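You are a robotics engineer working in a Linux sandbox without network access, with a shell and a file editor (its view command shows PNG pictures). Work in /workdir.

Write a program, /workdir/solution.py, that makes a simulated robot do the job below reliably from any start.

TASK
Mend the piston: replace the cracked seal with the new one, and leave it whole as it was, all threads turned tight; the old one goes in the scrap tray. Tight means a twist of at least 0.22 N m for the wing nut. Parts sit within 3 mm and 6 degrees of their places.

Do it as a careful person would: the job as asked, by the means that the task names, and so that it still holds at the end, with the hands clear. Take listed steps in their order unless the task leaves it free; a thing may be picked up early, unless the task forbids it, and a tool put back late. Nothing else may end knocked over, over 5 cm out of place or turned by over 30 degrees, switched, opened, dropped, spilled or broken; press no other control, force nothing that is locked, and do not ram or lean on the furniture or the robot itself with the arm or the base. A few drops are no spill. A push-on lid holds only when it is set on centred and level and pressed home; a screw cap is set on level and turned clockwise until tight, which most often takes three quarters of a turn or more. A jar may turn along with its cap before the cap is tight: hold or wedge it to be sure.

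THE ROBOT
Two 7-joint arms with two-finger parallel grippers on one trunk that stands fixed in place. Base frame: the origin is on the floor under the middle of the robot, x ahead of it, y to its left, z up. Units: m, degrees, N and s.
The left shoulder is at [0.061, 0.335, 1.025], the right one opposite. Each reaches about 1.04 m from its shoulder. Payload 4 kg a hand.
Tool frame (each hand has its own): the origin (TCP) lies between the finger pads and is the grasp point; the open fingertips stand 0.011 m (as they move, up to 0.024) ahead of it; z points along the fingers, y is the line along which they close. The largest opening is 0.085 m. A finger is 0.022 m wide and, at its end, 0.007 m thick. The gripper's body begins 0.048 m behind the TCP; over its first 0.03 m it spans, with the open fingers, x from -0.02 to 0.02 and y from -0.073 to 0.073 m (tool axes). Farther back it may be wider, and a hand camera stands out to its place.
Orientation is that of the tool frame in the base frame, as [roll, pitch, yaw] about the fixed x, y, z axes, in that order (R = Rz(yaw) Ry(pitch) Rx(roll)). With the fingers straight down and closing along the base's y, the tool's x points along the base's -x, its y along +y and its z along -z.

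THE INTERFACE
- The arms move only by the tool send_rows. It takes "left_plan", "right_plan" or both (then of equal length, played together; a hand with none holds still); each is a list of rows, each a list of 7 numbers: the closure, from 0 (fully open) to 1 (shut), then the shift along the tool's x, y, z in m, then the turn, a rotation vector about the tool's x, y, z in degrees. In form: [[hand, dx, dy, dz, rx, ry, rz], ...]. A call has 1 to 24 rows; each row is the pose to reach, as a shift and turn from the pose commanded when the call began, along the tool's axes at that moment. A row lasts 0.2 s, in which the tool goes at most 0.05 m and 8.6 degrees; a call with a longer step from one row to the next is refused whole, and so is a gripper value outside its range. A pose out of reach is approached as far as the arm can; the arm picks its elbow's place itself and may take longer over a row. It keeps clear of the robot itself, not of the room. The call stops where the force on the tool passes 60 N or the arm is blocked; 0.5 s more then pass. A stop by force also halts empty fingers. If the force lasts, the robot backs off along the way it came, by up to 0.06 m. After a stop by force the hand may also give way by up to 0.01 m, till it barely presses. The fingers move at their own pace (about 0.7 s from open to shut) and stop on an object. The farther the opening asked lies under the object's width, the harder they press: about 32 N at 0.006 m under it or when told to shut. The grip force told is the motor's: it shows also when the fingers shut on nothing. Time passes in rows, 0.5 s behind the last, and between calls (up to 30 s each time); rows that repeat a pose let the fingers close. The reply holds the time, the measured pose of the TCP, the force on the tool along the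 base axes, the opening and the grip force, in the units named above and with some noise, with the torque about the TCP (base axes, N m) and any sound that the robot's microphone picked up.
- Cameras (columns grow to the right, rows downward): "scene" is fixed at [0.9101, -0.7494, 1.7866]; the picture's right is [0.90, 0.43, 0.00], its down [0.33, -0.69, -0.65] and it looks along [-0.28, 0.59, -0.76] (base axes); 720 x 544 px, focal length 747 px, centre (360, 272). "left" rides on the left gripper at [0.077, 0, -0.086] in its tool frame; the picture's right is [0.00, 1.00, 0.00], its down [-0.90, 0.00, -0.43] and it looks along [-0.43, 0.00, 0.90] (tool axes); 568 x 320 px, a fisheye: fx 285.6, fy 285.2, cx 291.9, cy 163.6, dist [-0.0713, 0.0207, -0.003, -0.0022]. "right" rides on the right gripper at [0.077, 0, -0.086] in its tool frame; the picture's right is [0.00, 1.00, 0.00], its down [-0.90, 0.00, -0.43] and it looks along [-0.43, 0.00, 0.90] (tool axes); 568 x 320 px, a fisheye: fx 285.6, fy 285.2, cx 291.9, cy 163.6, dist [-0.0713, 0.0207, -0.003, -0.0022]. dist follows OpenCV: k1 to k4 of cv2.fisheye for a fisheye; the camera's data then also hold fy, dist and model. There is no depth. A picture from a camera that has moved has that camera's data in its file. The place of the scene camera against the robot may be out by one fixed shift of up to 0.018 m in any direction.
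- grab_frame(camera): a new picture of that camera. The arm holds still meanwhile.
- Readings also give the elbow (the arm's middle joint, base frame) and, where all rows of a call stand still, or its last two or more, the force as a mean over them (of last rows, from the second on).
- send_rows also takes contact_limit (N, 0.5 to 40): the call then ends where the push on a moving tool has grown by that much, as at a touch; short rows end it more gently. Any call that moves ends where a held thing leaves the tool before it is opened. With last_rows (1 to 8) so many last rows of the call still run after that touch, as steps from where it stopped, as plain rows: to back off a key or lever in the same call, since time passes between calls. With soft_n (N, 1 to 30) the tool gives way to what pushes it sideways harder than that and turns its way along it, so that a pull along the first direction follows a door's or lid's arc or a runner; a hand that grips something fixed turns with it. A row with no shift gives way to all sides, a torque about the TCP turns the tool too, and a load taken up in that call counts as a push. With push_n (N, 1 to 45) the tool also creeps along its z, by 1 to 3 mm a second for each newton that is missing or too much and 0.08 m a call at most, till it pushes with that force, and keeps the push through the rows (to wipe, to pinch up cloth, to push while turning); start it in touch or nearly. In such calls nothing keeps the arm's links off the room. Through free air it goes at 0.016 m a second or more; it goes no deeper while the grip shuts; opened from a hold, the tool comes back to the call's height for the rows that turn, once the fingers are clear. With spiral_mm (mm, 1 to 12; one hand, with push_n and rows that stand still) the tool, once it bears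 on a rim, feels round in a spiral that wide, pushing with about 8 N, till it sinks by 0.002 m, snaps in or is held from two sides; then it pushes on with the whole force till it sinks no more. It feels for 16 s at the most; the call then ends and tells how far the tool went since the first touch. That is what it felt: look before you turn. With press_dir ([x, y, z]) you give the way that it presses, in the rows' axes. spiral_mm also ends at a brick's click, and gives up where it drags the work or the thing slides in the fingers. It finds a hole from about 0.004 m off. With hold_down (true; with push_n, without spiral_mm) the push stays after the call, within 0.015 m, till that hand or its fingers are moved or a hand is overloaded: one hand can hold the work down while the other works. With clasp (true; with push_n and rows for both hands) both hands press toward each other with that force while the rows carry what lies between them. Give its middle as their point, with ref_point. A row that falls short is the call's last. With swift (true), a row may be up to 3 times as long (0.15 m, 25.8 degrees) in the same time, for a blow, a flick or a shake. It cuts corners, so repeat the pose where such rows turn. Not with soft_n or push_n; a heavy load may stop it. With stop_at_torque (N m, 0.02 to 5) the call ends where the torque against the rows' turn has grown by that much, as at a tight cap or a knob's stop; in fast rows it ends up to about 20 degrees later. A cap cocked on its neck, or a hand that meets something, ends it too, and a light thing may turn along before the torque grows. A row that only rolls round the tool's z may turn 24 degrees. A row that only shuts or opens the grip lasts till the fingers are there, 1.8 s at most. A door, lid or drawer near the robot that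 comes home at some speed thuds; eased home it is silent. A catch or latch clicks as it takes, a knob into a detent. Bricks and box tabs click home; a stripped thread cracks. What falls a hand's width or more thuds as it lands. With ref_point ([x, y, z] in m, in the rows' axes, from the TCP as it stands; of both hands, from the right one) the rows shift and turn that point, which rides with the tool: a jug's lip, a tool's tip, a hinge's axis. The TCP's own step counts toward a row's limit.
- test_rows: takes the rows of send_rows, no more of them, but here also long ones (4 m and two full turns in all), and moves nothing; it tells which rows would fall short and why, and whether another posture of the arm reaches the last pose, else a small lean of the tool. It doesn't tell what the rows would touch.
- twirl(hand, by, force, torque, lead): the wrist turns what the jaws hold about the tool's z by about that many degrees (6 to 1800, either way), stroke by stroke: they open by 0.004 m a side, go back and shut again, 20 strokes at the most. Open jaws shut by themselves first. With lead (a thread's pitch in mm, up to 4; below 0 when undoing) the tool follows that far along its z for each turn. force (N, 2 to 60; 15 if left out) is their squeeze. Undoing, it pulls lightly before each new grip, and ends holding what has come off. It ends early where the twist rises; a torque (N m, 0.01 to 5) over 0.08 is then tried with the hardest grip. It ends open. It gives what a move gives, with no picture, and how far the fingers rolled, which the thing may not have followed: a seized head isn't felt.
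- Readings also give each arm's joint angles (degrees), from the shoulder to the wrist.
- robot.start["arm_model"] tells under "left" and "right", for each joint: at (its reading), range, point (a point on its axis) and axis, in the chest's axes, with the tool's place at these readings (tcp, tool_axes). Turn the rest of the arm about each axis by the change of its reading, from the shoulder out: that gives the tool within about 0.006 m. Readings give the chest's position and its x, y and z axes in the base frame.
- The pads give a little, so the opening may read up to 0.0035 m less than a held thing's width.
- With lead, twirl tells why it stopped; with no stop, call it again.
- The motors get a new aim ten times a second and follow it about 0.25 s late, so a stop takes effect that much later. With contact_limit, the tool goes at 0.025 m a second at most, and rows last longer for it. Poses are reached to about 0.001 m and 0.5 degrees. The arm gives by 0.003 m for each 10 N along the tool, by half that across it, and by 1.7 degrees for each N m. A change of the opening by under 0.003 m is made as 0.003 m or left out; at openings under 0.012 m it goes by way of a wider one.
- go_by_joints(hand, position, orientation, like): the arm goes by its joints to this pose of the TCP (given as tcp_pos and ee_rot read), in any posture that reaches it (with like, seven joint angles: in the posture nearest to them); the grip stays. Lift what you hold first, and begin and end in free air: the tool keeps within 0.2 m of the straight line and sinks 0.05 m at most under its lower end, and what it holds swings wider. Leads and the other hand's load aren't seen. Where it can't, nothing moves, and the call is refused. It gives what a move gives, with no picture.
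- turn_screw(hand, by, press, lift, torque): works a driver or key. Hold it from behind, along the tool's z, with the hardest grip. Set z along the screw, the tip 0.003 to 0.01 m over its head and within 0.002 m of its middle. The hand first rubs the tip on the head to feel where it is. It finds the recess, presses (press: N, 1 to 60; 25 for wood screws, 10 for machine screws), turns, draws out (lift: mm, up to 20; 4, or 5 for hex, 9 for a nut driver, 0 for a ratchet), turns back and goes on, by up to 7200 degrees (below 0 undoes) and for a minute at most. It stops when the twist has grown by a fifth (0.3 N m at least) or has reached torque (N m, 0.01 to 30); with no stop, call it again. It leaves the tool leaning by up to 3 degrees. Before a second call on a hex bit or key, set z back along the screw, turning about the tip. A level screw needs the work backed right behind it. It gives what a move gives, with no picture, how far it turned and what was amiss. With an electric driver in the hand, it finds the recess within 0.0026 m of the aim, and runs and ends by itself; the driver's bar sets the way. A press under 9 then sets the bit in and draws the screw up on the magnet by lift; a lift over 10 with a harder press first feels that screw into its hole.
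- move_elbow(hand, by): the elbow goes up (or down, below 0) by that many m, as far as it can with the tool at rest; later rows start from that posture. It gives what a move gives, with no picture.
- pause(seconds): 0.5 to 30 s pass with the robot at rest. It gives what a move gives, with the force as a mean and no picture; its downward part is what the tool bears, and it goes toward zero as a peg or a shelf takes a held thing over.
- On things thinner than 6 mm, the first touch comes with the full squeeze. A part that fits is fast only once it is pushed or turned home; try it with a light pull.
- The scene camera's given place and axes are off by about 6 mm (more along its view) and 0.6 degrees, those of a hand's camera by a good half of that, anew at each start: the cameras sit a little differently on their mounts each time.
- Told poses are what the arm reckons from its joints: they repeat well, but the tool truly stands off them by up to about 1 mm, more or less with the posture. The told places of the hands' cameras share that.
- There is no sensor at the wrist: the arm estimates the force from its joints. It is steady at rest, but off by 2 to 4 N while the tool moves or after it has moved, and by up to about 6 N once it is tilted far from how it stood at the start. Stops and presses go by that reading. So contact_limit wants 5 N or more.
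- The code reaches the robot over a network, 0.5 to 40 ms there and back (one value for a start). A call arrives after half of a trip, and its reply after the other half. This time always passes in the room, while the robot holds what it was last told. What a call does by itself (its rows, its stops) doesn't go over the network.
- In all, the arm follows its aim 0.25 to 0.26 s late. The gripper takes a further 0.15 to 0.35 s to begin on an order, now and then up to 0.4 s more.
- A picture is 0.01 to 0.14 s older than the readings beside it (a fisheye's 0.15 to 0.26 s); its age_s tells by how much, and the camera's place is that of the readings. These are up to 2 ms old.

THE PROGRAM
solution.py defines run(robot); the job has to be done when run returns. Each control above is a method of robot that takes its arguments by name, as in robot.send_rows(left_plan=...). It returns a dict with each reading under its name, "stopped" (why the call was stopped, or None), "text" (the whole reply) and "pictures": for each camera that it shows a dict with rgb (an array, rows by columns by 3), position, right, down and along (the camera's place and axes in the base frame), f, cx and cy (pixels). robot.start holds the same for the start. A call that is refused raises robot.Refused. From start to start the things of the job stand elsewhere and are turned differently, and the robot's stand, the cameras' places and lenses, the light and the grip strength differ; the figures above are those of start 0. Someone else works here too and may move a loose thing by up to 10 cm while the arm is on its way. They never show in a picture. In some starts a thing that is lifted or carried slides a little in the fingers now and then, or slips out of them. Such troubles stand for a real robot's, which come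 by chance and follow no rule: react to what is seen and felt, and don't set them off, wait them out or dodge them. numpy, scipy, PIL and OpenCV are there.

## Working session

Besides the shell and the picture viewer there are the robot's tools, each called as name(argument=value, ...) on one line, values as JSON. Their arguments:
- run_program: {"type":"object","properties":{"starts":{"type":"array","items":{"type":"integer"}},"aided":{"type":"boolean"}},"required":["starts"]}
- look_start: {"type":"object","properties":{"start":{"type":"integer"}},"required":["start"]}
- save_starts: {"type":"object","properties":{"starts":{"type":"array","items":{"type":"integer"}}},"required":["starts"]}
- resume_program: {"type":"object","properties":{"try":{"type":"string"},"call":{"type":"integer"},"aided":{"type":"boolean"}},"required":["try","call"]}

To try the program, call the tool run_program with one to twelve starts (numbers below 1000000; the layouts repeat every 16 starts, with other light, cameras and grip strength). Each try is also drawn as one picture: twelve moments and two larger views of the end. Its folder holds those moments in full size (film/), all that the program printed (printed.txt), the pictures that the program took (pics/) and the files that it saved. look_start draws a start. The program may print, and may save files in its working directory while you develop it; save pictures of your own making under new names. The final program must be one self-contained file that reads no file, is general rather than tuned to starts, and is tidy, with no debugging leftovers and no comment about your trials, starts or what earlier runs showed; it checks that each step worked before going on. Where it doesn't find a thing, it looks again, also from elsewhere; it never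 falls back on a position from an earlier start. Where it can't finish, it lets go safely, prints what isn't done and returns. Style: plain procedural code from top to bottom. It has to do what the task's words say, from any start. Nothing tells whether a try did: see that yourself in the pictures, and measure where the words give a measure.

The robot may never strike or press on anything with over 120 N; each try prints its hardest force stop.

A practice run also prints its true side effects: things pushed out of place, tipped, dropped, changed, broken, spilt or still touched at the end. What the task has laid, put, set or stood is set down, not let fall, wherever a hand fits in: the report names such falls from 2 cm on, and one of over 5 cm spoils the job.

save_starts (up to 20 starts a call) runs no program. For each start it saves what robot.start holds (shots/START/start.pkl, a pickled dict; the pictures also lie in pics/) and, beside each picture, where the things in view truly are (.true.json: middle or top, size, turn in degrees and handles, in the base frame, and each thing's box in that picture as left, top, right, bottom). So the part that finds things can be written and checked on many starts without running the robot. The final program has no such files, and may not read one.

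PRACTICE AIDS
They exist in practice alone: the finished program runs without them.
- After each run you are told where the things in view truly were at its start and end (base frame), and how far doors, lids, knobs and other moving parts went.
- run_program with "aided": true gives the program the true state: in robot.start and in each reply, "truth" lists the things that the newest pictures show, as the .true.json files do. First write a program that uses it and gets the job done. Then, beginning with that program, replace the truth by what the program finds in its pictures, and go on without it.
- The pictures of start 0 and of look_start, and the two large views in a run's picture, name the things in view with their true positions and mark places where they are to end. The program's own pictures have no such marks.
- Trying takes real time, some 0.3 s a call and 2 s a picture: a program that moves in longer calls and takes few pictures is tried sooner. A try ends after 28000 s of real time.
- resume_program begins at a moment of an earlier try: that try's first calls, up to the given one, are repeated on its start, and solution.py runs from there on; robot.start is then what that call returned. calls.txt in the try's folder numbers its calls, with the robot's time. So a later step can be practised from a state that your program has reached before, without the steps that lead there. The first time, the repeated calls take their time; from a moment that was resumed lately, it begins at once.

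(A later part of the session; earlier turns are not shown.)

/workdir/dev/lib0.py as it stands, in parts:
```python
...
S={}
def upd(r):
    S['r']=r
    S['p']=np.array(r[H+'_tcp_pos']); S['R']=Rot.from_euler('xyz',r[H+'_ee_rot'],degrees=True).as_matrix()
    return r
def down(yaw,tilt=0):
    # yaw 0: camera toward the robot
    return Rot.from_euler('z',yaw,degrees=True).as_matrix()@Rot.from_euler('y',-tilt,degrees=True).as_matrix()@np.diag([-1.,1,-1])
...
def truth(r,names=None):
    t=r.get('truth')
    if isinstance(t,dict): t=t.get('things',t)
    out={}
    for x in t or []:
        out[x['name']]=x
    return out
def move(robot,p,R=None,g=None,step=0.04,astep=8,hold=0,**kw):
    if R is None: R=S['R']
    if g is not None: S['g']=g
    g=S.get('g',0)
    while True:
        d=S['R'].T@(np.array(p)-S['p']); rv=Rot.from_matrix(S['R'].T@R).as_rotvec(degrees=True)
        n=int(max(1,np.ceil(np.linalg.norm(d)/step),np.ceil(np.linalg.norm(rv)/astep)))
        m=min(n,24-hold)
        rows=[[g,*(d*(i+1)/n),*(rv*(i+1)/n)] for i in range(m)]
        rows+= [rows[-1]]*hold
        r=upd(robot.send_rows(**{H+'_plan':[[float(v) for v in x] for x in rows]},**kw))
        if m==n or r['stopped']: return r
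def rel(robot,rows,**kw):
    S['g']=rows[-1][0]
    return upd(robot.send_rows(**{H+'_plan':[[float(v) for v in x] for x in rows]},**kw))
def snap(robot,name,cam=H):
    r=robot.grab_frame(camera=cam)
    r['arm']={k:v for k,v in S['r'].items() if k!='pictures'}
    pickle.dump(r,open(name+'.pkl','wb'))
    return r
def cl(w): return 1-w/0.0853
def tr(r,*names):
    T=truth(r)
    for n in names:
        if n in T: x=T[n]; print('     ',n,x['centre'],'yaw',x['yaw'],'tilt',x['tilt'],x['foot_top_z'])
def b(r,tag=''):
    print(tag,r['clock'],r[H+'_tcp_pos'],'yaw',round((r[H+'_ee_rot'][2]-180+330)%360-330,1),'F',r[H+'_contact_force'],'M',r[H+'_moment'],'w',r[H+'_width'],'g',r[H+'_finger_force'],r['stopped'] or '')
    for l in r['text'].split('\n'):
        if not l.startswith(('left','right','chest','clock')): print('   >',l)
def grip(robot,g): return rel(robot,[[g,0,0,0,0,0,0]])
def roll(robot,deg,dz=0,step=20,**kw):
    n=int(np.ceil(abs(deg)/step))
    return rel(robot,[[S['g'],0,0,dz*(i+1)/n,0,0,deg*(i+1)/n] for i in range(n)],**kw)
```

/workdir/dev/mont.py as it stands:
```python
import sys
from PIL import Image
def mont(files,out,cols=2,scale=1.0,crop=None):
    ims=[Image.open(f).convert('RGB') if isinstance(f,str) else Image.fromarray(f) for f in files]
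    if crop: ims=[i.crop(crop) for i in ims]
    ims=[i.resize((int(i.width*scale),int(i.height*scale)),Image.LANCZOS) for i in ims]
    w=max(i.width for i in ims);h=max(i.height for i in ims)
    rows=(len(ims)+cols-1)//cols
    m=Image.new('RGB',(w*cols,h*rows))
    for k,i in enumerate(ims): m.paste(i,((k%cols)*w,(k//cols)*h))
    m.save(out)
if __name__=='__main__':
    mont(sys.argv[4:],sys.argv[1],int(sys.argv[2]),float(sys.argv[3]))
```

resume_program(try="004_start0", call=31, aided=true)

```text
start 0: the program ran to its end; ended at 76 s after 18 calls; force stops 0; side effects: pp nut is still touched; picture: runs/006_start0/film.png
truly, at the start (base frame, m): new seal middle [0.826, -0.158, 0.729], turned 62.0 degrees; backing plate middle [0.677, -0.075, 0.825], turned -43.0 degrees; spacer sleeve middle [0.677, -0.075, 0.835], turned -43.0 degrees; wing nut middle [0.677, -0.075, 0.852], turned -43.0 degrees; cracked seal middle [0.677, -0.075, 0.811], turned -43.0 degrees; scrap top [0.503, 0.046, 0.724], turned -43.0 degrees; scrap tray middle [0.503, 0.046, 0.731], turned -43.0 degrees; piston body middle [0.677, -0.075, 0.791], turned -43.0 degrees
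truly, at the end (base frame, m): new seal middle [0.826, -0.158, 0.729], turned 62.0 degrees; backing plate middle [0.677, -0.075, 0.825], turned -43.0 degrees; spacer sleeve middle [0.677, -0.075, 0.835], turned -43.0 degrees; wing nut middle [0.678, -0.076, 0.856], turned 115.0 degrees; cracked seal middle [0.677, -0.075, 0.811], turned -43.0 degrees; scrap top [0.503, 0.046, 0.724], turned -43.0 degrees; piston body middle [0.678, -0.075, 0.791], turned -43.0 degrees; piston leaflet middle [0.842, 0.122, 0.853], turned -42.0 degrees; scrap tray middle [0.503, 0.046, 0.731], turned -43.0 degrees
0 w 0.0159 z 0.8692 Fz -1.0 nut [0.844, 0.867] 115.0 body [0.726, 0.856] None
1 w 0.0159 z 0.8693 Fz -2.9 nut [0.844, 0.867] 115.0 body [0.726, 0.856] None
2 w 0.0159 z 0.8694 Fz -5.7 nut [0.844, 0.867] 115.0 body [0.726, 0.856] None
3 w 0.0157 z 0.8742 Fz -7.9 nut [0.846, 0.87] 115.0 body [0.728, 0.859] None
4 w 0.0157 z 0.8764 Fz -6.9 nut [0.848, 0.872] 115.0 body [0.731, 0.861] None
5 w 0.0157 z 0.8783 Fz -6.8 nut [0.85, 0.874] 115.0 body [0.733, 0.863] None
6 w 0.0157 z 0.8809 Fz -6.1 nut [0.853, 0.876] 115.0 body [0.735, 0.865] None
7 w 0.0157 z 0.8822 Fz -6.1 nut [0.854, 0.878] 115.0 body [0.736, 0.867] None
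0 w 0.0157 z 0.882 Fz -4.5 nut [0.854, 0.877] 115.0 body [0.736, 0.867] None
1 w 0.0157 z 0.88 Fz -4.6 nut [0.852, 0.875] 115.0 body [0.734, 0.865] None
2 w 0.0157 z 0.8785 Fz -3.2 nut [0.85, 0.874] 115.0 body [0.732, 0.863] None
3 w 0.0157 z 0.8757 Fz -3.4 nut [0.848, 0.871] 115.0 body [0.73, 0.86] None
4 w 0.0157 z 0.8743 Fz -2.7 nut [0.847, 0.87] 115.0 body [0.729, 0.859] None
5 w 0.0157 z 0.8718 Fz -3.8 nut [0.844, 0.867] 115.0 body [0.726, 0.856] None
6 w 0.0157 z 0.8717 Fz -0.5 nut [0.844, 0.867] 115.0 body [0.726, 0.856] None
7 w 0.0157 z 0.8717 Fz 3.0 nut [0.844, 0.867] 115.0 body [0.726, 0.856] None
8 w 0.0157 z 0.8717 Fz 5.5 nut [0.844, 0.867] 115.0 body [0.726, 0.856] None
9 w 0.0157 z 0.8717 Fz 8.2 nut [0.844, 0.867] 115.0 body [0.726, 0.856] None
```

```bash
cd /workdir; tail -3 runs/005_start0/calls.txt; cat >> dev/lib0.py <<'EOF'
U=np.array([np.cos(np.radians(-43)),np.sin(np.radians(-43))]); V=np.array([-U[1],U[0]])
def tip(w): return 0.011+np.sqrt(0.0571**2-(0.0375-(0.0853-w)/2)**2)-0.043
EOF
cat dev/lib0.py > solution.py; cat >> solution.py <<'EOF'
def run(robot):
    r=upd(robot.start); S['g']=1
    c=np.array([0.677,-0.0755])
    r=move(robot,[*S['p'][:2],0.91],step=0.004); tr(r,'wing nut')
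    r=snap(robot,'n_held')
    spots=[c+U*u+V*v for u,v in ((0.10,-0.11),(0.01,-0.12),(-0.09,-0.12))]
    def put(xy,z,name):
        r=move(robot,[*xy,0.90],down(-43))
        r=move(robot,[*xy,z+0.015],down(-43))
        r=move(robot,[*xy,z-0.015],down(-43),step=0.003,contact_limit=6); b(r,'touch'); tr(r,name)
        r=grip(robot,cl(r[H+'_width']+0.015)); tr(r,name)
        r=move(robot,[*xy,0.79],down(-43),g=0); snap(robot,name.split()[-1]+'_table')
        r=move(robot,[*xy,0.91],down(-43))
    put(spots[0],0.752,'wing nut')
    for name,w,z,xy in (('spacer sleeve',0.024,0.8305,spots[1]),('backing plate',0.048,0.8213,spots[2]),('cracked seal',0.059,0.803,None)):
        r=move(robot,[*c,0.90],down(-43),g=cl(w+0.016)); snap(robot,name.split()[-1]+'_on')
        r=move(robot,[*c,z+tip(w)],down(-43),step=0.02); r=move(robot,[*c,z+tip(w)],down(-43))
        r=grip(robot,1); b(r,'grip '+name); tr(r,name)
        snap(robot,name.split()[-1]+'_grip')
        for k in range(3):
            r=rel(robot,[[1,0,0,-0.004,0,0,0]]*3); print('  z',r[H+'_tcp_pos'][2],r[H+'_contact_force'],truth(r)[name]['foot_top_z'],truth(r)['piston body']['foot_top_z'])
        if xy is None: break
        r=move(robot,[*c,0.90],down(-43),step=0.005); b(r,'up'); tr(r,name,'piston body')
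        snap(robot,name.split()[-1]+'_held')
        put(xy,0.7215+tip(w),name)
EOF
```

```text
162 305.0 s send_rows
163 305.7 s send_rows
164 305.7 s grab_frame
```

resume_program(try="005_start0", call=162, aided=true)

```text
start 0: the program ran to its end; ended at 363 s after 54 calls; force stops 0; side effects: pp worn is still touched; picture: runs/007_start0/film.png
truly, at the start (base frame, m): new seal middle [0.826, -0.158, 0.729], turned 62.0 degrees; backing plate middle [0.677, -0.075, 0.825], turned -43.0 degrees; spacer sleeve middle [0.677, -0.075, 0.835], turned -43.0 degrees; wing nut middle [0.677, -0.075, 0.852], turned -43.0 degrees; cracked seal middle [0.677, -0.075, 0.811], turned -43.0 degrees; scrap top [0.503, 0.046, 0.724], turned -43.0 degrees; scrap tray middle [0.503, 0.046, 0.731], turned -43.0 degrees; piston body middle [0.677, -0.075, 0.791], turned -43.0 degrees
truly, at the end (base frame, m): new seal middle [0.826, -0.158, 0.729], turned 62.0 degrees; backing plate middle [0.528, -0.101, 0.725], turned -43.0 degrees; spacer sleeve middle [0.601, -0.17, 0.726], turned -42.0 degrees; wing nut middle [0.677, -0.227, 0.732], turned 116.0 degrees; cracked seal middle [0.676, -0.076, 0.823], turned -41.0 degrees; scrap top [0.503, 0.046, 0.724], turned -43.0 degrees; piston body middle [0.677, -0.075, 0.791], turned -43.0 degrees; scrap tray middle [0.503, 0.046, 0.731], turned -43.0 degrees; piston leaflet middle [0.842, 0.122, 0.853], turned -42.0 degrees
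 1.2, -2.7] [0.837, 0.849] [0.726, 0.856]
  z 0.8671 [0.2, 0.4, -3.6] [0.841, 0.853] [0.726, 0.856]
up 325.5 [0.6769, -0.0748, 0.9001] yaw -43.1 F [0.7, 0.6, -1.6] M [0.02, 0.19, 0.08] w 0.024 g 32.1 
      spacer sleeve [0.675, -0.075, 0.881] yaw -42.0 tilt 1 [0.874, 0.887]
      piston body [0.677, -0.075, 0.791] yaw -43.0 tilt 0 [0.726, 0.856]
touch 330.1 [0.6027, -0.1704, 0.7461] yaw -43.2 F [-1.0, 0.9, 1.5] M [-0.05, -0.13, 0.06] w 0.024 g 31.3 stopped in row 7 (right hand): the force on the tool changed by as much as was asked; the commanded pose now lies on the row's line, as far along as the tool got
   > stopped in row 7 (right hand): the force on the tool changed by as much as was asked; the commanded pose now lies on the row's line, as far along as the tool got
      spacer sleeve [0.601, -0.17, 0.726] yaw -42.0 tilt 0 [0.72, 0.732]
      spacer sleeve [0.601, -0.17, 0.726] yaw -42.0 tilt 0 [0.72, 0.732]
grip backing plate 338.8 [0.6775, -0.0759, 0.8439] yaw -43.0 F [0.5, 1.7, -0.4] M [-0.26, 0.06, -0.19] w 0.0481 g 31.7 
      backing plate [0.676, -0.075, 0.825] yaw -43.0 tilt 0 [0.82, 0.829]
  z 0.8471 [0.7, 1.8, -4.1] [0.823, 0.833] [0.726, 0.856]
  z 0.8518 [0.9, -1.1, -3.4] [0.828, 0.837] [0.726, 0.856]
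  z 0.8555 [-0.1, -0.9, -2.6] [0.832, 0.841] [0.726, 0.856]
up 344.4 [0.6767, -0.0749, 0.9002] yaw -43.0 F [0.6, -1.4, -2.2] M [0.39, 0.13, -0.03] w 0.0481 g 31.8 
      backing plate [0.674, -0.074, 0.881] yaw -43.0 tilt 0 [0.876, 0.886]
      piston body [0.677, -0.075, 0.791] yaw -43.0 tilt 0 [0.726, 0.856]
touch 350.4 [0.5292, -0.1016, 0.7444] yaw -42.7 F [0.0, 1.8, -0.7] M [-0.14, 0.1, 0.13] w 0.0481 g 31.5 stopped in row 7 (right hand): the force on the tool changed by as much as was asked; the commanded pose now lies on the row's line, as far along as the tool got
   > stopped in row 7 (right hand): the force on the tool changed by as much as was asked; the commanded pose now lies on the row's line, as far along as the tool got
      backing plate [0.528, -0.101, 0.725] yaw -43.0 tilt 0 [0.72, 0.729]
      backing plate [0.528, -0.101, 0.725] yaw -43.0 tilt 0 [0.72, 0.729]
grip cracked seal 359.6 [0.6771, -0.0757, 0.8228] yaw -43.0 F [0.8, -0.2, 2.3] M [0.19, 0.12, -0.01] w 0.0583 g 31.9 
      cracked seal [0.676, -0.076, 0.811] yaw -41.0 tilt 0 [0.802, 0.82]
  z 0.8258 [0.7, 1.0, -1.0] [0.805, 0.823] [0.726, 0.856]
  z 0.8301 [-0.1, 0.7, -2.5] [0.809, 0.828] [0.726, 0.856]
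  z 0.8341 [-0.1, 0.8, -2.7] [0.813, 0.832] [0.726, 0.856]
```

```bash
cd /workdir; head -12 runs/007_start0/printed.txt | cut -c1-200; cat dev/lib0.py > solution.py; cat >> solution.py <<'EOF'
def run(robot):
    r=upd(robot.start); S['g']=1
    c=np.array([0.677,-0.0755])
    r=move(robot,[*c,0.90],down(-43),step=0.005); snap(robot,'old_held')
    r=move(robot,[0.503,0.046,0.90],down(-43))
    r=move(robot,[0.503,0.046,0.76],down(-43))
    r=move(robot,[0.503,0.046,0.73],down(-43),step=0.003,contact_limit=6); b(r); tr(r,'cracked seal')
    r=grip(robot,cl(0.07)); r=move(robot,[0.503,0.046,0.90],down(-43),g=0)
    r=move(robot,[*c,0.90],down(-43)); snap(robot,'bare0')
    r=move(robot,[*c,0.87],down(-43)); snap(robot,'bare1')
    r=move(robot,[*(c-U*0.04),0.86],down(-43,25)); snap(robot,'bare2')
    r=move(robot,[*(c-U*0.04),0.90],down(-43)); snap(robot,'sc','scene')
    for yaw,tilt in ((0,10),(0,20),(0,30),(47,20)):
        d=S['R'].T@(np.array([0.826,-0.158,0.745])-S['p']); rv=Rot.from_matrix(S['R'].T@down(yaw,tilt)).as_rotvec(degrees=True)
        t=robot.test_rows(right_plan=[[0,*map(float,d),*map(float,rv)]]); print(yaw,tilt,t)
EOF
```

```text
      wing nut [0.678, -0.077, 0.89] yaw 116.0 tilt 0 [0.878, 0.901]
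touch 311.7 [0.6761, -0.2251, 0.7523] yaw -43.2 F [0.5, 0.6, 0.8] M [0.02, 0.18, 0.06] w 0.0149 g 31.3 stopped in row 8 (right hand): the force on the tool changed by as much as was asked; the command
   > stopped in row 8 (right hand): the force on the tool changed by as much as was asked; the commanded pose now lies on the row's line, as far along as the tool got
      wing nut [0.677, -0.227, 0.732] yaw 116.0 tilt 0 [0.72, 0.743]
      wing nut [0.677, -0.227, 0.732] yaw 116.0 tilt 0 [0.72, 0.743]
grip spacer sleeve 320.3 [0.677, -0.0755, 0.8549] yaw -43.1 F [-0.5, 1.1, 1.0] M [-0.01, -0.05, -0.03] w 0.024 g 32.1 
      spacer sleeve [0.675, -0.075, 0.835] yaw -42.0 tilt 0 [0.829, 0.841]
  z 0.859 [-0.8, 0.5, -1.1] [0.833, 0.845] [0.726, 0.856]
  z 0.863 [0.7, 1.2, -2.7] [0.837, 0.849] [0.726, 0.856]
  z 0.8671 [0.2, 0.4, -3.6] [0.841, 0.853] [0.726, 0.856]
up 325.5 [0.6769, -0.0748, 0.9001] yaw -43.1 F [0.7, 0.6, -1.6] M [0.02, 0.19, 0.08] w 0.024 g 32.1 
      spacer sleeve [0.675, -0.075, 0.881] yaw -42.0 tilt 1 [0.874, 0.887]
```

resume_program(try="007_start0", call=216, aided=true)

```text
start 0: the program did not end by itself; ended at 10791 s after 14813 calls; force stops 0; side effects: pp worn is still touched; picture: runs/008_start0/film.png
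truly, at the start (base frame, m): new seal middle [0.826, -0.158, 0.729], turned 62.0 degrees; backing plate middle [0.677, -0.075, 0.825], turned -43.0 degrees; spacer sleeve middle [0.677, -0.075, 0.835], turned -43.0 degrees; wing nut middle [0.677, -0.075, 0.852], turned -43.0 degrees; cracked seal middle [0.677, -0.075, 0.811], turned -43.0 degrees; scrap top [0.503, 0.046, 0.724], turned -43.0 degrees; scrap tray middle [0.503, 0.046, 0.731], turned -43.0 degrees; piston body middle [0.677, -0.075, 0.791], turned -43.0 degrees
truly, at the end (base frame, m): new seal middle [0.826, -0.158, 0.729], turned 62.0 degrees; backing plate middle [0.528, -0.101, 0.725], turned -43.0 degrees; spacer sleeve middle [0.601, -0.17, 0.726], turned -42.0 degrees; wing nut middle [0.677, -0.227, 0.732], turned 116.0 degrees; cracked seal middle [0.505, 0.044, 0.883], turned -43.0 degrees; scrap top [0.503, 0.046, 0.724], turned -43.0 degrees; scrap tray middle [0.503, 0.046, 0.731], turned -43.0 degrees; piston body middle [0.677, -0.075, 0.791], turned -43.0 degrees; piston leaflet middle [0.842, 0.122, 0.853], turned -42.0 degrees
```

```bash
cd /workdir; sed -n '214,226p' runs/008_start0/calls.txt; tail -3 runs/008_start0/calls.txt; head -20 runs/008_start0/printed.txt | cut -c1-250; ls runs/008_start0 runs/008_start0/pics; du -sh runs
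```

```text
214 360.7 s send_rows
215 361.8 s send_rows
216 362.9 s send_rows
217 366.2 s send_rows
218 366.2 s grab_frame
219 368.1 s send_rows
220 368.8 s send_rows
221 369.5 s send_rows
222 370.2 s send_rows
223 370.9 s send_rows
224 371.6 s send_rows
225 372.3 s send_rows
226 373.0 s send_rows
15027 10789.9 s send_rows
15028 10790.6 s send_rows
15029 10791.3 s send_rows
runs/008_start0:
calls.txt
film
film.png
old_held.pkl
pics
printed.txt
solution.py

runs/008_start0/pics:
262_right.json
262_right.png
57M	runs
```

```bash
cd /workdir; python3 - <<'EOF'
s=open('dev/lib0.py').read()
s=s.replace("    while True:\n        d=S['R']","    for _ in range(4):\n        d=S['R']")
s=s.replace("        if m==n or r['stopped']: return r","        if m==n or r['stopped']: return r\n    raise RuntimeError('no arrival '+r['text'])")
s=s.replace("def upd(r):\n","import time\nT0=time.time()\ndef upd(r):\n    S['n']=S.get('n',0)+1\n    if S['n']>400 or time.time()-T0>900: raise RuntimeError('cap')\n")
open('dev/lib0.py','w').write(s)
EOF
ls runs/008_start0/film; python3 dev/mont.py w/a.png 2 0.8 $(ls runs/008_start0/film/* | tail -1) runs/008_start0/pics/262_right.png
```

```text
00_304s.png
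01_464s.png
02_702s.png
03_1177s.png
04_1776s.png
05_2680s.png
06_3842s.png
07_4718s.png
08_5794s.png
09_7491s.png
10_9199s.png
11_10791s.png
```

View /workdir/w/a.png

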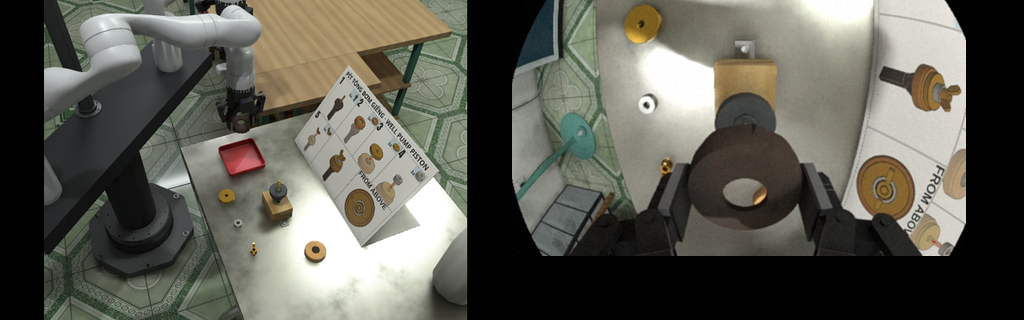

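```bash
cd /workdir; cat dev/lib0.py > solution.py; cat >> solution.py <<'EOF'
def run(robot):
    r=upd(robot.start); S['g']=1
    c=np.array([0.677,-0.0755])
    r=move(robot,[0.503,0.046,0.76],down(-43)); b(r); print(r['stopped'])
    r=upd(robot.send_rows(left_plan=[[0,0.012*i,0.035*i,0,0,0,0] for i in range(1,9)])); print(r['left_tcp_pos'],r['left_joint angles']); b(r)
    r=move(robot,[0.503,0.046,0.76],down(-43)); b(r)
    r=move(robot,[0.503,0.046,0.73],down(-43),step=0.003,contact_limit=6); b(r); tr(r,'cracked seal')
    r=grip(robot,cl(0.07)); r=move(robot,[0.503,0.046,0.90],down(-43),g=0)
    r=move(robot,[*c,0.90],down(-43)); snap(robot,'bare0')
    r=move(robot,[*c,0.87],down(-43)); snap(robot,'bare1')
    r=move(robot,[*(c-U*0.04),0.86],down(-43,25)); snap(robot,'bare2')
    r=move(robot,[*(c-U*0.04),0.90],down(-43)); snap(robot,'sc','scene')
    for yaw,tilt in ((0,0),(0,10),(0,20),(47,20)):
        d=S['R'].T@(np.array([0.826,-0.158,0.745])-S['p']); rv=Rot.from_matrix(S['R'].T@down(yaw,tilt)).as_rotvec(degrees=True)
        t=robot.test_rows(right_plan=[[0,*map(float,d),*map(float,rv)]]); print(yaw,tilt,{k:v for k,v in t.items() if k not in('truth','pictures')})
EOF
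```

```text
(no output)
```

resume_program(try="008_start0", call=219, aided=true)

```text
start 0: the program ran to its end; ended at 386 s after 18 calls; force stops 0; side effects: none; picture: runs/009_start0/film.png
truly, at the start (base frame, m): new seal middle [0.826, -0.158, 0.729], turned 62.0 degrees; backing plate middle [0.677, -0.075, 0.825], turned -43.0 degrees; spacer sleeve middle [0.677, -0.075, 0.835], turned -43.0 degrees; wing nut middle [0.677, -0.075, 0.852], turned -43.0 degrees; cracked seal middle [0.677, -0.075, 0.811], turned -43.0 degrees; scrap top [0.503, 0.046, 0.724], turned -43.0 degrees; scrap tray middle [0.503, 0.046, 0.731], turned -43.0 degrees; piston body middle [0.677, -0.075, 0.791], turned -43.0 degrees
truly, at the end (base frame, m): new seal middle [0.826, -0.158, 0.729], turned 62.0 degrees; backing plate middle [0.528, -0.101, 0.725], turned -43.0 degrees; spacer sleeve middle [0.601, -0.17, 0.726], turned -42.0 degrees; wing nut middle [0.677, -0.227, 0.732], turned 116.0 degrees; cracked seal middle [0.503, 0.045, 0.733], turned -41.0 degrees; scrap top [0.503, 0.046, 0.724], turned -43.0 degrees; piston body middle [0.677, -0.075, 0.791], turned -43.0 degrees; scrap tray middle [0.503, 0.046, 0.731], turned -43.0 degrees; piston leaflet middle [0.842, 0.122, 0.853], turned -42.0 degrees
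 368.8 [0.5049, 0.0445, 0.8939] yaw -42.9 F [-0.8, 0.0, 1.1] M [0.05, 0.02, -0.02] w 0.0583 g 31.5 
None
[0.3481, 0.3966, 1.0819] [-94.5, 16.2, -98.7, 100.3, 16.0, 82.4, 173.2]
 372.2 [0.5051, 0.044, 0.8939] yaw -42.9 F [0.1, 1.2, 0.0] M [-0.24, 0.16, -0.04] w 0.0583 g 32.0 
 373.5 [0.5032, 0.046, 0.7602] yaw -42.9 F [0.5, 0.5, -0.2] M [-0.12, 0.26, -0.21] w 0.0583 g 31.4 
 375.6 [0.5032, 0.0452, 0.7452] yaw -42.9 F [1.1, 0.6, 2.1] M [-0.13, 0.29, -0.1] w 0.0583 g 31.2 stopped in row 8 (right hand): the force on the tool changed by as much as was asked; the commanded pose now lies on the row's line, as far along as the tool got
   > stopped in row 8 (right hand): the force on the tool changed by as much as was asked; the commanded pose now lies on the row's line, as far along as the tool got
      cracked seal [0.503, 0.045, 0.733] yaw -41.0 tilt 0 [0.724, 0.742]
0 0 {'stopped': None, 'text': 'right hand would fall short: row 1 (row 1: joint 4 at its end (1 is at the shoulder); short by 0.096 m and 15.0 degrees; no clear posture reaches the last pose from here; it does with the tool turned by [21.0, -21.0, 0.0] degrees about the base axes)', 'right hand would fall short': 'row 1 (row 1: joint 4 at its end (1 is at the shoulder); short by 0.096 m and 15.0 degrees; no clear posture reaches the last pose from here; it does with the tool turned by [21.0, -21.0, 0.0] degrees about the base axes)'}
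0 10 {'stopped': None, 'text': 'every row is in reach', 'every row is in reach': ''}
0 20 {'stopped': None, 'text': 'every row is in reach', 'every row is in reach': ''}
47 20 {'stopped': None, 'text': 'right hand would fall short: row 1 (row 1: joint 7 at its end (1 is at the shoulder); short by 0.042 m and 15.0 degrees; another posture of the arm reaches the last pose)', 'right hand would fall short': 'row 1 (row 1: joint 7 at its end (1 is at the shoulder); short by 0.042 m and 15.0 degrees; another posture of the arm reaches the last pose)'}
```

```bash
cd /workdir; python3 - <<'EOF'
import sys,pickle; sys.path.insert(0,'dev')
from mont import mont
L=lambda f: pickle.load(open(f,'rb'))['pictures']['right']['rgb']
ims=[L('runs/009_start0/bare1.pkl')[100:290,192:392],L('runs/009_start0/bare2.pkl')[60:250,192:392]]
for n in ['n_held','nut_table','sleeve_on','sleeve_grip','sleeve_held','sleeve_table','plate_on','plate_held','plate_table','seal_on']:
    ims.append(L(f'runs/007_start0/{n}.pkl')[110:300,192:392])
mont(ims,'w/a.png',4,2)
EOF
```

```text
(no output)
```

View /workdir/w/a.png

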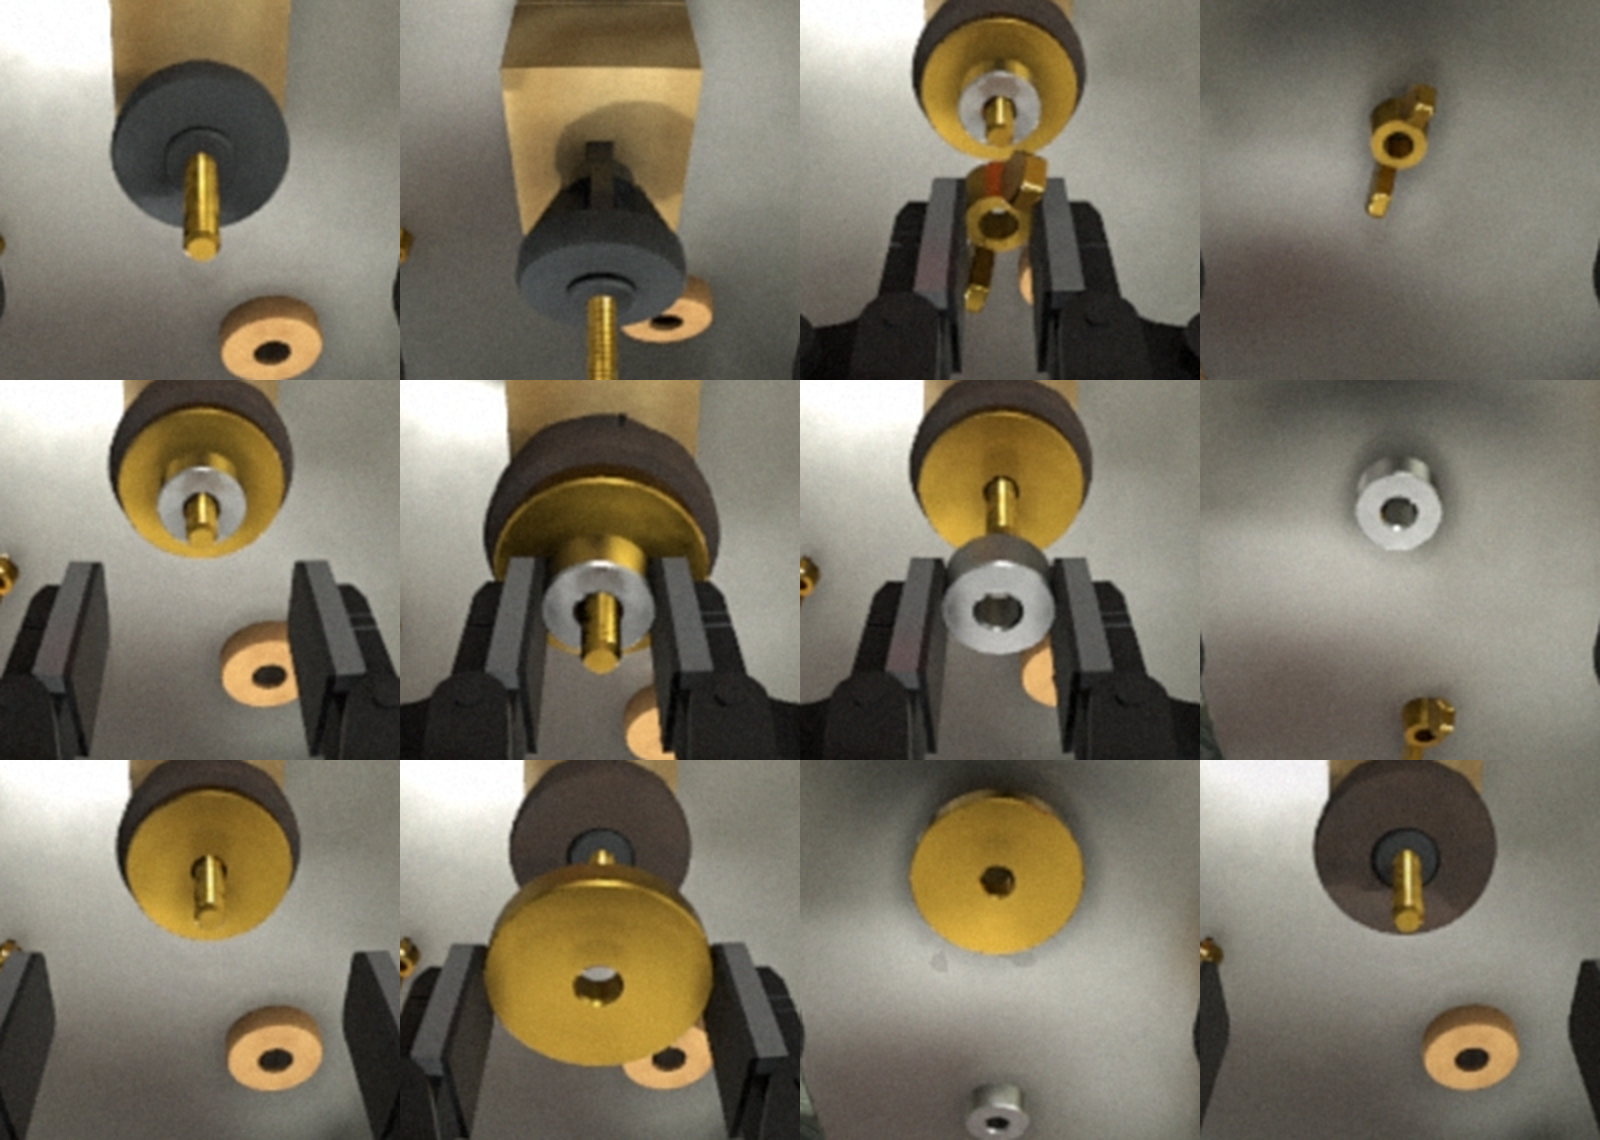

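```bash
cd /workdir; tail -1 runs/009_start0/calls.txt; python3 - <<'EOF'
s=open('dev/lib0.py').read()
s=s.replace("r['stopped'] or '')","'STOP' if r['stopped'] else '')").replace("('left','right','chest','clock')): print('   >',l)\ndef grip","('left','right','chest','clock','stopped')): print('   >',l)\ndef grip")
open('dev/lib0.py','w').write(s)
EOF
cat dev/lib0.py > solution.py; cat >> solution.py <<'EOF'
def run(robot):
    r=upd(robot.start); S['g']=0
    c=np.array([0.677,-0.0753])
    for name,w,xy,zt,zs,R in (('new seal',0.059,(0.826,-0.158),0.722,0.802,down(0,14)),('backing plate',0.048,(0.528,-0.101),0.7215,0.820,down(-43)),('spacer sleeve',0.024,(0.601,-0.170),0.7215,0.829,down(-43)),('wing nut',0.018,(0.677,-0.227),0.7215,0.849,down(-64))):
        r=move(robot,[*S['p'][:2],0.91])
        a=R[:,2]*0.012
        p=np.array([*xy,zt+tip(w)-0.012])-a+([0,0,0.003] if name=='new seal' else 0)
        r=move(robot,p-R[:,2]*0.1,R,g=cl(w+0.02)); snap(robot,'pre_'+name.split()[-1])
        r=move(robot,p,R,step=0.02); r=move(robot,p,R)
        r=grip(robot,1); b(r,'grip '+name); tr(r,name)
        r=move(robot,p-R[:,2]*0.1,R); 
        r=move(robot,[*c,0.91],R); snap(robot,'held_'+name.split()[-1]); tr(r,name)
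        off=np.array(truth(r)[name]['centre'])-S['p']; h=truth(r)[name]['size'][2]
        q=np.array([*c,0.860+h/2])-off
        r=move(robot,q,R); r=move(robot,q,R); b(r,'above'); tr(r,name,'piston body')
        q[2]+=zs-0.860-0.004
        r=move(robot,q,R,step=0.003,contact_limit=6); b(r,'down'); tr(r,name,'piston body')
        if name=='wing nut': break
        r=grip(robot,cl(w+0.015)); tr(r,name)
    for k in range(16):
        r=roll(robot,180,dz=0.0006,step=20,stop_at_torque=0.35); b(r,k); tr(r,'wing nut')
        if r['stopped']: print(r['stopped']); break
        r=grip(robot,cl(0.056)); r=roll(robot,-180,step=23); r=grip(robot,1)
EOF
```

```text
237 385.6 s test_rows
```

resume_program(try="009_start0", call=233, aided=true)

```text
start 0: the program ran to its end; ended at 565 s after 100 calls; force stops 0; side effects: pp nut is still touched; picture: runs/010_start0/film.png
truly, at the start (base frame, m): new seal middle [0.826, -0.158, 0.729], turned 62.0 degrees; backing plate middle [0.677, -0.075, 0.825], turned -43.0 degrees; spacer sleeve middle [0.677, -0.075, 0.835], turned -43.0 degrees; wing nut middle [0.677, -0.075, 0.852], turned -43.0 degrees; cracked seal middle [0.677, -0.075, 0.811], turned -43.0 degrees; scrap top [0.503, 0.046, 0.724], turned -43.0 degrees; scrap tray middle [0.503, 0.046, 0.731], turned -43.0 degrees; piston body middle [0.677, -0.075, 0.791], turned -43.0 degrees
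truly, at the end (base frame, m): new seal middle [0.677, -0.075, 0.811], turned 62.0 degrees; backing plate middle [0.677, -0.074, 0.825], turned -42.0 degrees; spacer sleeve middle [0.676, -0.075, 0.835], turned -42.0 degrees; wing nut middle [0.677, -0.075, 0.852], turned 80.0 degrees; cracked seal middle [0.503, 0.045, 0.733], turned -41.0 degrees; scrap top [0.503, 0.046, 0.724], turned -43.0 degrees; piston body middle [0.677, -0.075, 0.791], turned -42.0 degrees; scrap tray middle [0.503, 0.046, 0.731], turned -43.0 degrees; piston leaflet middle [0.842, 0.122, 0.853], turned -42.0 degrees
  wing nut [0.677, -0.075, 0.86] yaw 116.0 tilt 0 [0.849, 0.871]
      piston body [0.677, -0.075, 0.791] yaw -43.0 tilt 0 [0.726, 0.856]
0 449.9 [0.6771, -0.0746, 0.8738] yaw -244.0 F [-1.3, 3.3, 0.3] M [-0.12, -0.1, 0.1] w 0.0167 g 31.8 
      wing nut [0.677, -0.076, 0.859] yaw -63.0 tilt 1 [0.848, 0.871]
1 458.9 [0.6771, -0.074, 0.8735] yaw -244.0 F [1.4, 1.4, -0.6] M [0.09, 0.22, 0.0] w 0.0167 g 31.6 
      wing nut [0.677, -0.076, 0.859] yaw 117.0 tilt 0 [0.847, 0.87]
2 468.3 [0.6769, -0.0744, 0.8725] yaw -243.9 F [-0.3, 0.6, -0.3] M [0.08, -0.09, 0.11] w 0.0167 g 31.4 
      wing nut [0.677, -0.076, 0.858] yaw -62.0 tilt 0 [0.847, 0.87]
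3 478.6 [0.6772, -0.0742, 0.8722] yaw -244.1 F [0.1, 2.3, -1.1] M [0.0, 0.09, -0.09] w 0.0167 g 31.6 
      wing nut [0.677, -0.076, 0.858] yaw 119.0 tilt 0 [0.846, 0.869]
4 487.7 [0.677, -0.0738, 0.872] yaw -244.0 F [-1.9, 2.7, 1.8] M [0.03, -0.11, 0.08] w 0.0167 g 32.1 
      wing nut [0.677, -0.076, 0.857] yaw -59.0 tilt 1 [0.845, 0.868]
5 496.9 [0.677, -0.0743, 0.8721] yaw -243.9 F [-0.6, 2.1, 1.8] M [-0.11, 0.19, 0.04] w 0.0157 g 32.1 
      wing nut [0.677, -0.076, 0.856] yaw 138.0 tilt 0 [0.845, 0.868]
6 506.8 [0.6771, -0.0742, 0.87] yaw -243.8 F [-0.3, 1.7, 0.7] M [-0.03, -0.07, -0.04] w 0.0157 g 31.8 
      wing nut [0.677, -0.076, 0.856] yaw -41.0 tilt 0 [0.844, 0.867]
7 517.8 [0.6771, -0.0743, 0.8692] yaw -244.0 F [-0.7, 2.2, 0.7] M [-0.07, -0.03, 0.17] w 0.0157 g 31.7 
      wing nut [0.677, -0.076, 0.855] yaw 139.0 tilt 1 [0.844, 0.867]
8 527.3 [0.6771, -0.0743, 0.8689] yaw -244.1 F [-0.3, 1.3, -1.0] M [0.06, -0.06, -0.07] w 0.0157 g 31.7 
      wing nut [0.677, -0.076, 0.854] yaw -41.0 tilt 0 [0.843, 0.866]
9 536.7 [0.6769, -0.0743, 0.8684] yaw -244.1 F [-0.1, 0.6, 0.1] M [-0.04, 0.03, 0.11] w 0.0157 g 31.9 
      wing nut [0.677, -0.076, 0.854] yaw 139.0 tilt 0 [0.842, 0.865]
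10 546.3 [0.6771, -0.0743, 0.8674] yaw -244.3 F [-0.1, 2.7, -1.3] M [-0.03, 0.21, 0.13] w 0.0157 g 31.8 
      wing nut [0.677, -0.076, 0.853] yaw -41.0 tilt 1 [0.842, 0.865]
11 556.7 [0.6772, -0.0741, 0.8674] yaw -243.9 F [-1.5, 2.1, -0.9] M [0.09, -0.02, 0.02] w 0.0157 g 32.1 
      wing nut [0.678, -0.076, 0.853] yaw 139.0 tilt 1 [0.841, 0.864]
12 565.0 [0.6763, -0.0748, 0.8668] yaw -123.5 F [0.6, -0.7, -1.4] M [0.17, 0.27, 0.01] w 0.0157 g 31.9 STOP
      wing nut [0.677, -0.075, 0.852] yaw 80.0 tilt 0 [0.841, 0.864]
stopped in row 4 (right hand): the torque grew by the amount asked; the commanded pose is now the measured one
```

```bash
cd /workdir; grep -n "grip\|above\|down" -A1 runs/010_start0/printed.txt | grep -v '^--' | cut -c1-150; tail -2 runs/010_start0/calls.txt; cat dev/lib0.py > solution.py; cat >> solution.py <<'EOF'
def run(robot):
    r=upd(robot.start); S['g']=1
    r=roll(robot,30,step=10)
    for k in range(45):
        r=rel(robot,[[1,0,0,0,0,0,3]]*4); T=truth(r)
        print(k,round((r[H+'_ee_rot'][2]-180+330)%360-330,1),'Mz',r[H+'_moment'][2],'w',r[H+'_width'],'nut',T['wing nut']['yaw'],T['wing nut']['foot_top_z'][0],'body',T['piston body']['yaw'],r['stopped'] or '',[l for l in r['text'].split('\n') if not l.startswith(('left','right','chest','clock'))] or '')
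EOF
```

```text
1:grip new seal 392.1 [0.8229, -0.1586, 0.7432] yaw 0.2 F [-0.6, 0.5, 0.1] M [-0.07, -0.03, 0.06] w 0.0583 g 31.8 
2-      new seal [0.826, -0.16, 0.729] yaw 61.0 tilt 0 [0.72, 0.738]
4:above 396.2 [0.6747, -0.0751, 0.8827] yaw 0.3 F [-1.0, 1.6, 0.1] M [-0.06, -0.08, -0.1] w 0.0583 g 32.1 
5-      new seal [0.678, -0.076, 0.869] yaw 62.0 tilt 0 [0.859, 0.878]
7:down 401.0 [0.6744, -0.0741, 0.8252] yaw -0.2 F [-0.1, 0.5, 2.6] M [0.03, -0.04, 0.0] w 0.0583 g 31.9 STOP
8-      new seal [0.677, -0.075, 0.811] yaw 61.0 tilt 0 [0.802, 0.82]
11:grip backing plate 408.7 [0.5285, -0.1009, 0.7435] yaw -42.9 F [-0.7, 0.3, -0.7] M [0.02, -0.04, 0.03] w 0.0481 g 31.8 
12-      backing plate [0.528, -0.101, 0.725] yaw -43.0 tilt 0 [0.72, 0.729]
14:above 413.2 [0.6784, -0.0752, 0.8844] yaw -42.9 F [-0.5, 0.2, -0.5] M [0.16, 0.01, 0.08] w 0.0481 g 31.5 
15-      backing plate [0.677, -0.075, 0.866] yaw -43.0 tilt 1 [0.861, 0.871]
17:down 417.3 [0.6789, -0.0751, 0.8433] yaw -42.9 F [0.2, -0.3, 0.9] M [0.06, 0.13, -0.01] w 0.0481 g 31.6 STOP
18-      backing plate [0.678, -0.075, 0.825] yaw -43.0 tilt 0 [0.82, 0.829]
21:grip spacer sleeve 424.8 [0.6016, -0.1706, 0.7469] yaw -43.3 F [0.1, 1.4, 0.0] M [-0.16, -0.02, 0.1] w 0.024 g 32.0 
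22-      spacer sleeve [0.601, -0.171, 0.726] yaw -42.0 tilt 0 [0.72, 0.732]
24:above 428.7 [0.6787, -0.0748, 0.8862] yaw -42.7 F [0.7, 0.8, 1.0] M [0.02, 0.24, 0.01] w 0.024 g 31.8 
25-      spacer sleeve [0.678, -0.075, 0.866] yaw -42.0 tilt 0 [0.86, 0.872]
27:down 432.0 [0.6782, -0.0754, 0.8558] yaw -43.3 F [-1.3, 1.1, 1.0] M [0.0, -0.26, 0.16] w 0.024 g 31.7 STOP
28-      spacer sleeve [0.677, -0.076, 0.835] yaw -42.0 tilt 0 [0.829, 0.841]
31:grip wing nut 439.0 [0.6767, -0.2266, 0.7461] yaw -64.2 F [-0.3, 0.2, 0.2] M [0.0, 0.01, 0.12] w 0.0173 g 31.7 
32-      wing nut [0.676, -0.227, 0.732] yaw 116.0 tilt 1 [0.72, 0.743]
34:above 444.7 [0.6775, -0.0738, 0.8856] yaw -63.7 F [0.9, 0.2, -1.5] M [0.02, 0.12, 0.14] w 0.0173 g 31.6 
35-      wing nut [0.677, -0.074, 0.871] yaw 116.0 tilt 1 [0.86, 0.883]
37:down 446.6 [0.6774, -0.0747, 0.8742] yaw -64.2 F [0.1, 1.4, 1.0] M [0.04, -0.05, 0.04] w 0.0173 g 31.9 STOP
38-      wing nut [0.677, -0.075, 0.86] yaw 116.0 tilt 0 [0.849, 0.871]
332 562.8 s send_rows
333 565.0 s send_rows
```

resume_program(try="010_start0", call=332, aided=true)

```text
start 0: the program ran to its end; ended at 623 s after 46 calls; force stops 0; side effects: pp nut is still touched; picture: runs/011_start0/film.png
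truly, at the start (base frame, m): new seal middle [0.826, -0.158, 0.729], turned 62.0 degrees; backing plate middle [0.677, -0.075, 0.825], turned -43.0 degrees; spacer sleeve middle [0.677, -0.075, 0.835], turned -43.0 degrees; wing nut middle [0.677, -0.075, 0.852], turned -43.0 degrees; cracked seal middle [0.677, -0.075, 0.811], turned -43.0 degrees; scrap top [0.503, 0.046, 0.724], turned -43.0 degrees; scrap tray middle [0.503, 0.046, 0.731], turned -43.0 degrees; piston body middle [0.677, -0.075, 0.791], turned -43.0 degrees
truly, at the end (base frame, m): new seal middle [0.677, -0.075, 0.811], turned 49.0 degrees; backing plate middle [0.677, -0.075, 0.824], turned -63.0 degrees; spacer sleeve middle [0.677, -0.075, 0.835], turned -63.0 degrees; wing nut middle [0.677, -0.076, 0.852], turned -12.0 degrees; cracked seal middle [0.503, 0.045, 0.733], turned -41.0 degrees; scrap top [0.503, 0.046, 0.724], turned -43.0 degrees; piston body middle [0.677, -0.075, 0.791], turned -46.0 degrees; scrap tray middle [0.503, 0.046, 0.731], turned -43.0 degrees; piston leaflet middle [0.842, 0.122, 0.853], turned -42.0 degrees
0 -96.7 Mz 0.14 w 0.0157 nut 106.0 0.841 body -45.0  
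1 -99.6 Mz 0.19 w 0.0157 nut 103.0 0.841 body -45.0  
2 -102.9 Mz 0.13 w 0.0157 nut 100.0 0.841 body -45.0  
3 -106.1 Mz 0.16 w 0.0157 nut 97.0 0.841 body -45.0  
4 -108.8 Mz 0.1 w 0.0157 nut 94.0 0.841 body -45.0  
5 -111.7 Mz 0.14 w 0.0159 nut 92.0 0.841 body -45.0  
6 -114.8 Mz 0.28 w 0.0159 nut 89.0 0.841 body -45.0  
7 -117.8 Mz 0.05 w 0.0159 nut 86.0 0.841 body -45.0  
8 -120.7 Mz 0.32 w 0.0159 nut 83.0 0.841 body -45.0  
9 -123.8 Mz 0.24 w 0.0159 nut 80.0 0.841 body -45.0  
10 -126.6 Mz 0.2 w 0.0159 nut 78.0 0.841 body -45.0  
11 -129.6 Mz 0.2 w 0.0159 nut 75.0 0.841 body -45.0  
12 -132.7 Mz 0.29 w 0.0159 nut 72.0 0.841 body -45.0  
13 -135.5 Mz 0.25 w 0.0159 nut 69.0 0.841 body -45.0  
14 -138.6 Mz 0.33 w 0.0159 nut 66.0 0.841 body -45.0  
15 -141.6 Mz 0.23 w 0.0159 nut 63.0 0.841 body -45.0  
16 -144.6 Mz 0.15 w 0.0159 nut 60.0 0.841 body -45.0  
17 -147.7 Mz 0.45 w 0.0159 nut 57.0 0.841 body -45.0  
18 -150.6 Mz 0.21 w 0.0159 nut 55.0 0.841 body -45.0  
19 -153.4 Mz 0.17 w 0.0159 nut 52.0 0.841 body -45.0  
20 -156.7 Mz 0.38 w 0.0159 nut 49.0 0.841 body -45.0  
21 -159.4 Mz 0.2 w 0.0159 nut 46.0 0.841 body -45.0  
22 -162.4 Mz 0.41 w 0.0159 nut 43.0 0.841 body -45.0  
23 -165.5 Mz 0.4 w 0.0165 nut 40.0 0.841 body -45.0  
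24 -168.3 Mz 0.18 w 0.0165 nut 38.0 0.841 body -45.0  
25 -171.3 Mz 0.47 w 0.0165 nut 35.0 0.841 body -45.0  
26 -174.3 Mz 0.43 w 0.0165 nut 32.0 0.841 body -45.0  
27 -177.2 Mz 0.53 w 0.0165 nut 29.0 0.841 body -45.0  
28 -180.3 Mz 0.51 w 0.0165 nut 26.0 0.841 body -45.0  
29 -183.2 Mz 0.41 w 0.0165 nut 24.0 0.841 body -45.0  
30 -186.0 Mz 0.7 w 0.0165 nut 21.0 0.841 body -45.0  
31 -188.8 Mz 0.58 w 0.0167 nut 19.0 0.841 body -45.0  
32 -191.7 Mz 0.64 w 0.0167 nut 16.0 0.841 body -45.0  
33 -194.8 Mz 0.68 w 0.0167 nut 13.0 0.841 body -45.0  
34 -197.7 Mz 0.8 w 0.0167 nut 10.0 0.841 body -45.0  
35 -200.6 Mz 0.89 w 0.0167 nut 8.0 0.841 body -45.0  
36 -203.5 Mz 0.86 w 0.0173 nut 5.0 0.841 body -45.0  
37 -206.5 Mz 1.01 w 0.0173 nut 2.0 0.841 body -45.0  
38 -209.2 Mz 1.01 w 0.0175 nut 0.0 0.841 body -45.0  
39 -212.4 Mz 0.96 w 0.0181 nut -2.0 0.841 body -45.0  
40 -215.4 Mz 0.94 w 0.0184 nut -4.0 0.841 body -46.0  
41 -218.3 Mz 1.07 w 0.0192 nut -6.0 0.841 body -45.0  
42 -221.1 Mz 1.13 w 0.02 nut -8.0 0.841 body -45.0  
43 -224.1 Mz 1.19 w 0.0205 nut -10.0 0.841 body -46.0  
44 -227.2 Mz 1.06 w 0.0208 nut -12.0 0.841 body -46.0
```

```bash
cd /workdir; for d in runs/*; do echo $d $(stat -c '%w | %y' $d | cut -c12-19,49-58) $(stat -c '%y' $d/solution.py $d/printed.txt $d/film.png 2>/dev/null| cut -c12-19); done; stat -c '%n %y' runs/010_start0/*.pkl | cut -c1-70; python3 - <<'EOF'
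import json,glob
for s in range(16):
    for c in ('left','right'):
        t=json.load(open(f'shots/{s}/pics/000_{c}.true.json'))
        x=[x for x in t['things'] if x['name'] not in ('new seal','backing plate','spacer sleeve','wing nut','cracked seal','scrap','scrap tray','piston body')]
        if x: print(s,c,[(a['name'],a.get('centre'),a.get('size'),a.get('yaw'),a.get('tilt')) for a in x]); break
import pickle
r=pickle.load(open('runs/009_start0/bare0.pkl','rb'))
print([x for x in r['truth'] if 'leaf' in x['name']])
EOF
```

```text
runs/002_start0 08:22:40 08:22:55. 08:22:40 08:22:46 00:00:00
runs/003_start0 08:23:42 08:24:38. 08:23:42 08:24:28 00:00:00
runs/004_start0 08:25:46 08:28:11. 08:25:46 08:27:37 00:00:00
runs/005_start0 08:28:54 08:39:33. 08:28:54 08:38:53 00:00:00
runs/006_start0 08:40:12 08:41:48. 08:40:12 08:41:11 00:00:00
runs/007_start0 08:43:04 08:53:14. 08:43:04 08:52:38 00:00:00
runs/008_start0 08:53:59 16:45:44. 08:53:59 08:53:59 00:00:00
runs/009_start0 16:48:16 16:58:01. 16:48:16 16:57:42 00:00:00
runs/010_start0 16:59:07 17:04:00. 16:59:07 17:03:22 00:00:00
runs/011_start0 17:04:33 17:10:12. 17:04:33 17:09:24 00:00:00
runs/010_start0/held_nut.pkl 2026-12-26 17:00:33.208523349 +0000
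runs/010_start0/held_plate.pkl 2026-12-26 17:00:00.117144530 +0000
runs/010_start0/held_seal.pkl 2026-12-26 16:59:42.732099999 +0000
runs/010_start0/held_sleeve.pkl 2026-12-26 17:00:16.914552154 +0000
runs/010_start0/pre_nut.pkl 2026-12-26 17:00:26.455492983 +0000
runs/010_start0/pre_plate.pkl 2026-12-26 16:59:53.015736975 +0000
runs/010_start0/pre_seal.pkl 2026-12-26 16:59:35.382421942 +0000
runs/010_start0/pre_sleeve.pkl 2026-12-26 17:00:10.317508550 +0000
3 left [('piston leaflet', [0.76, 0.103, 0.853], [0.42, 0.193, 0.265], -45.0, 0)]
[{'name': 'piston leaflet', 'centre': [0.842, 0.122, 0.853], 'size': [0.42, 0.193, 0.265], 'yaw': -42.0, 'tilt': 0, 'foot_top_z': [0.72, 0.986]}]
```

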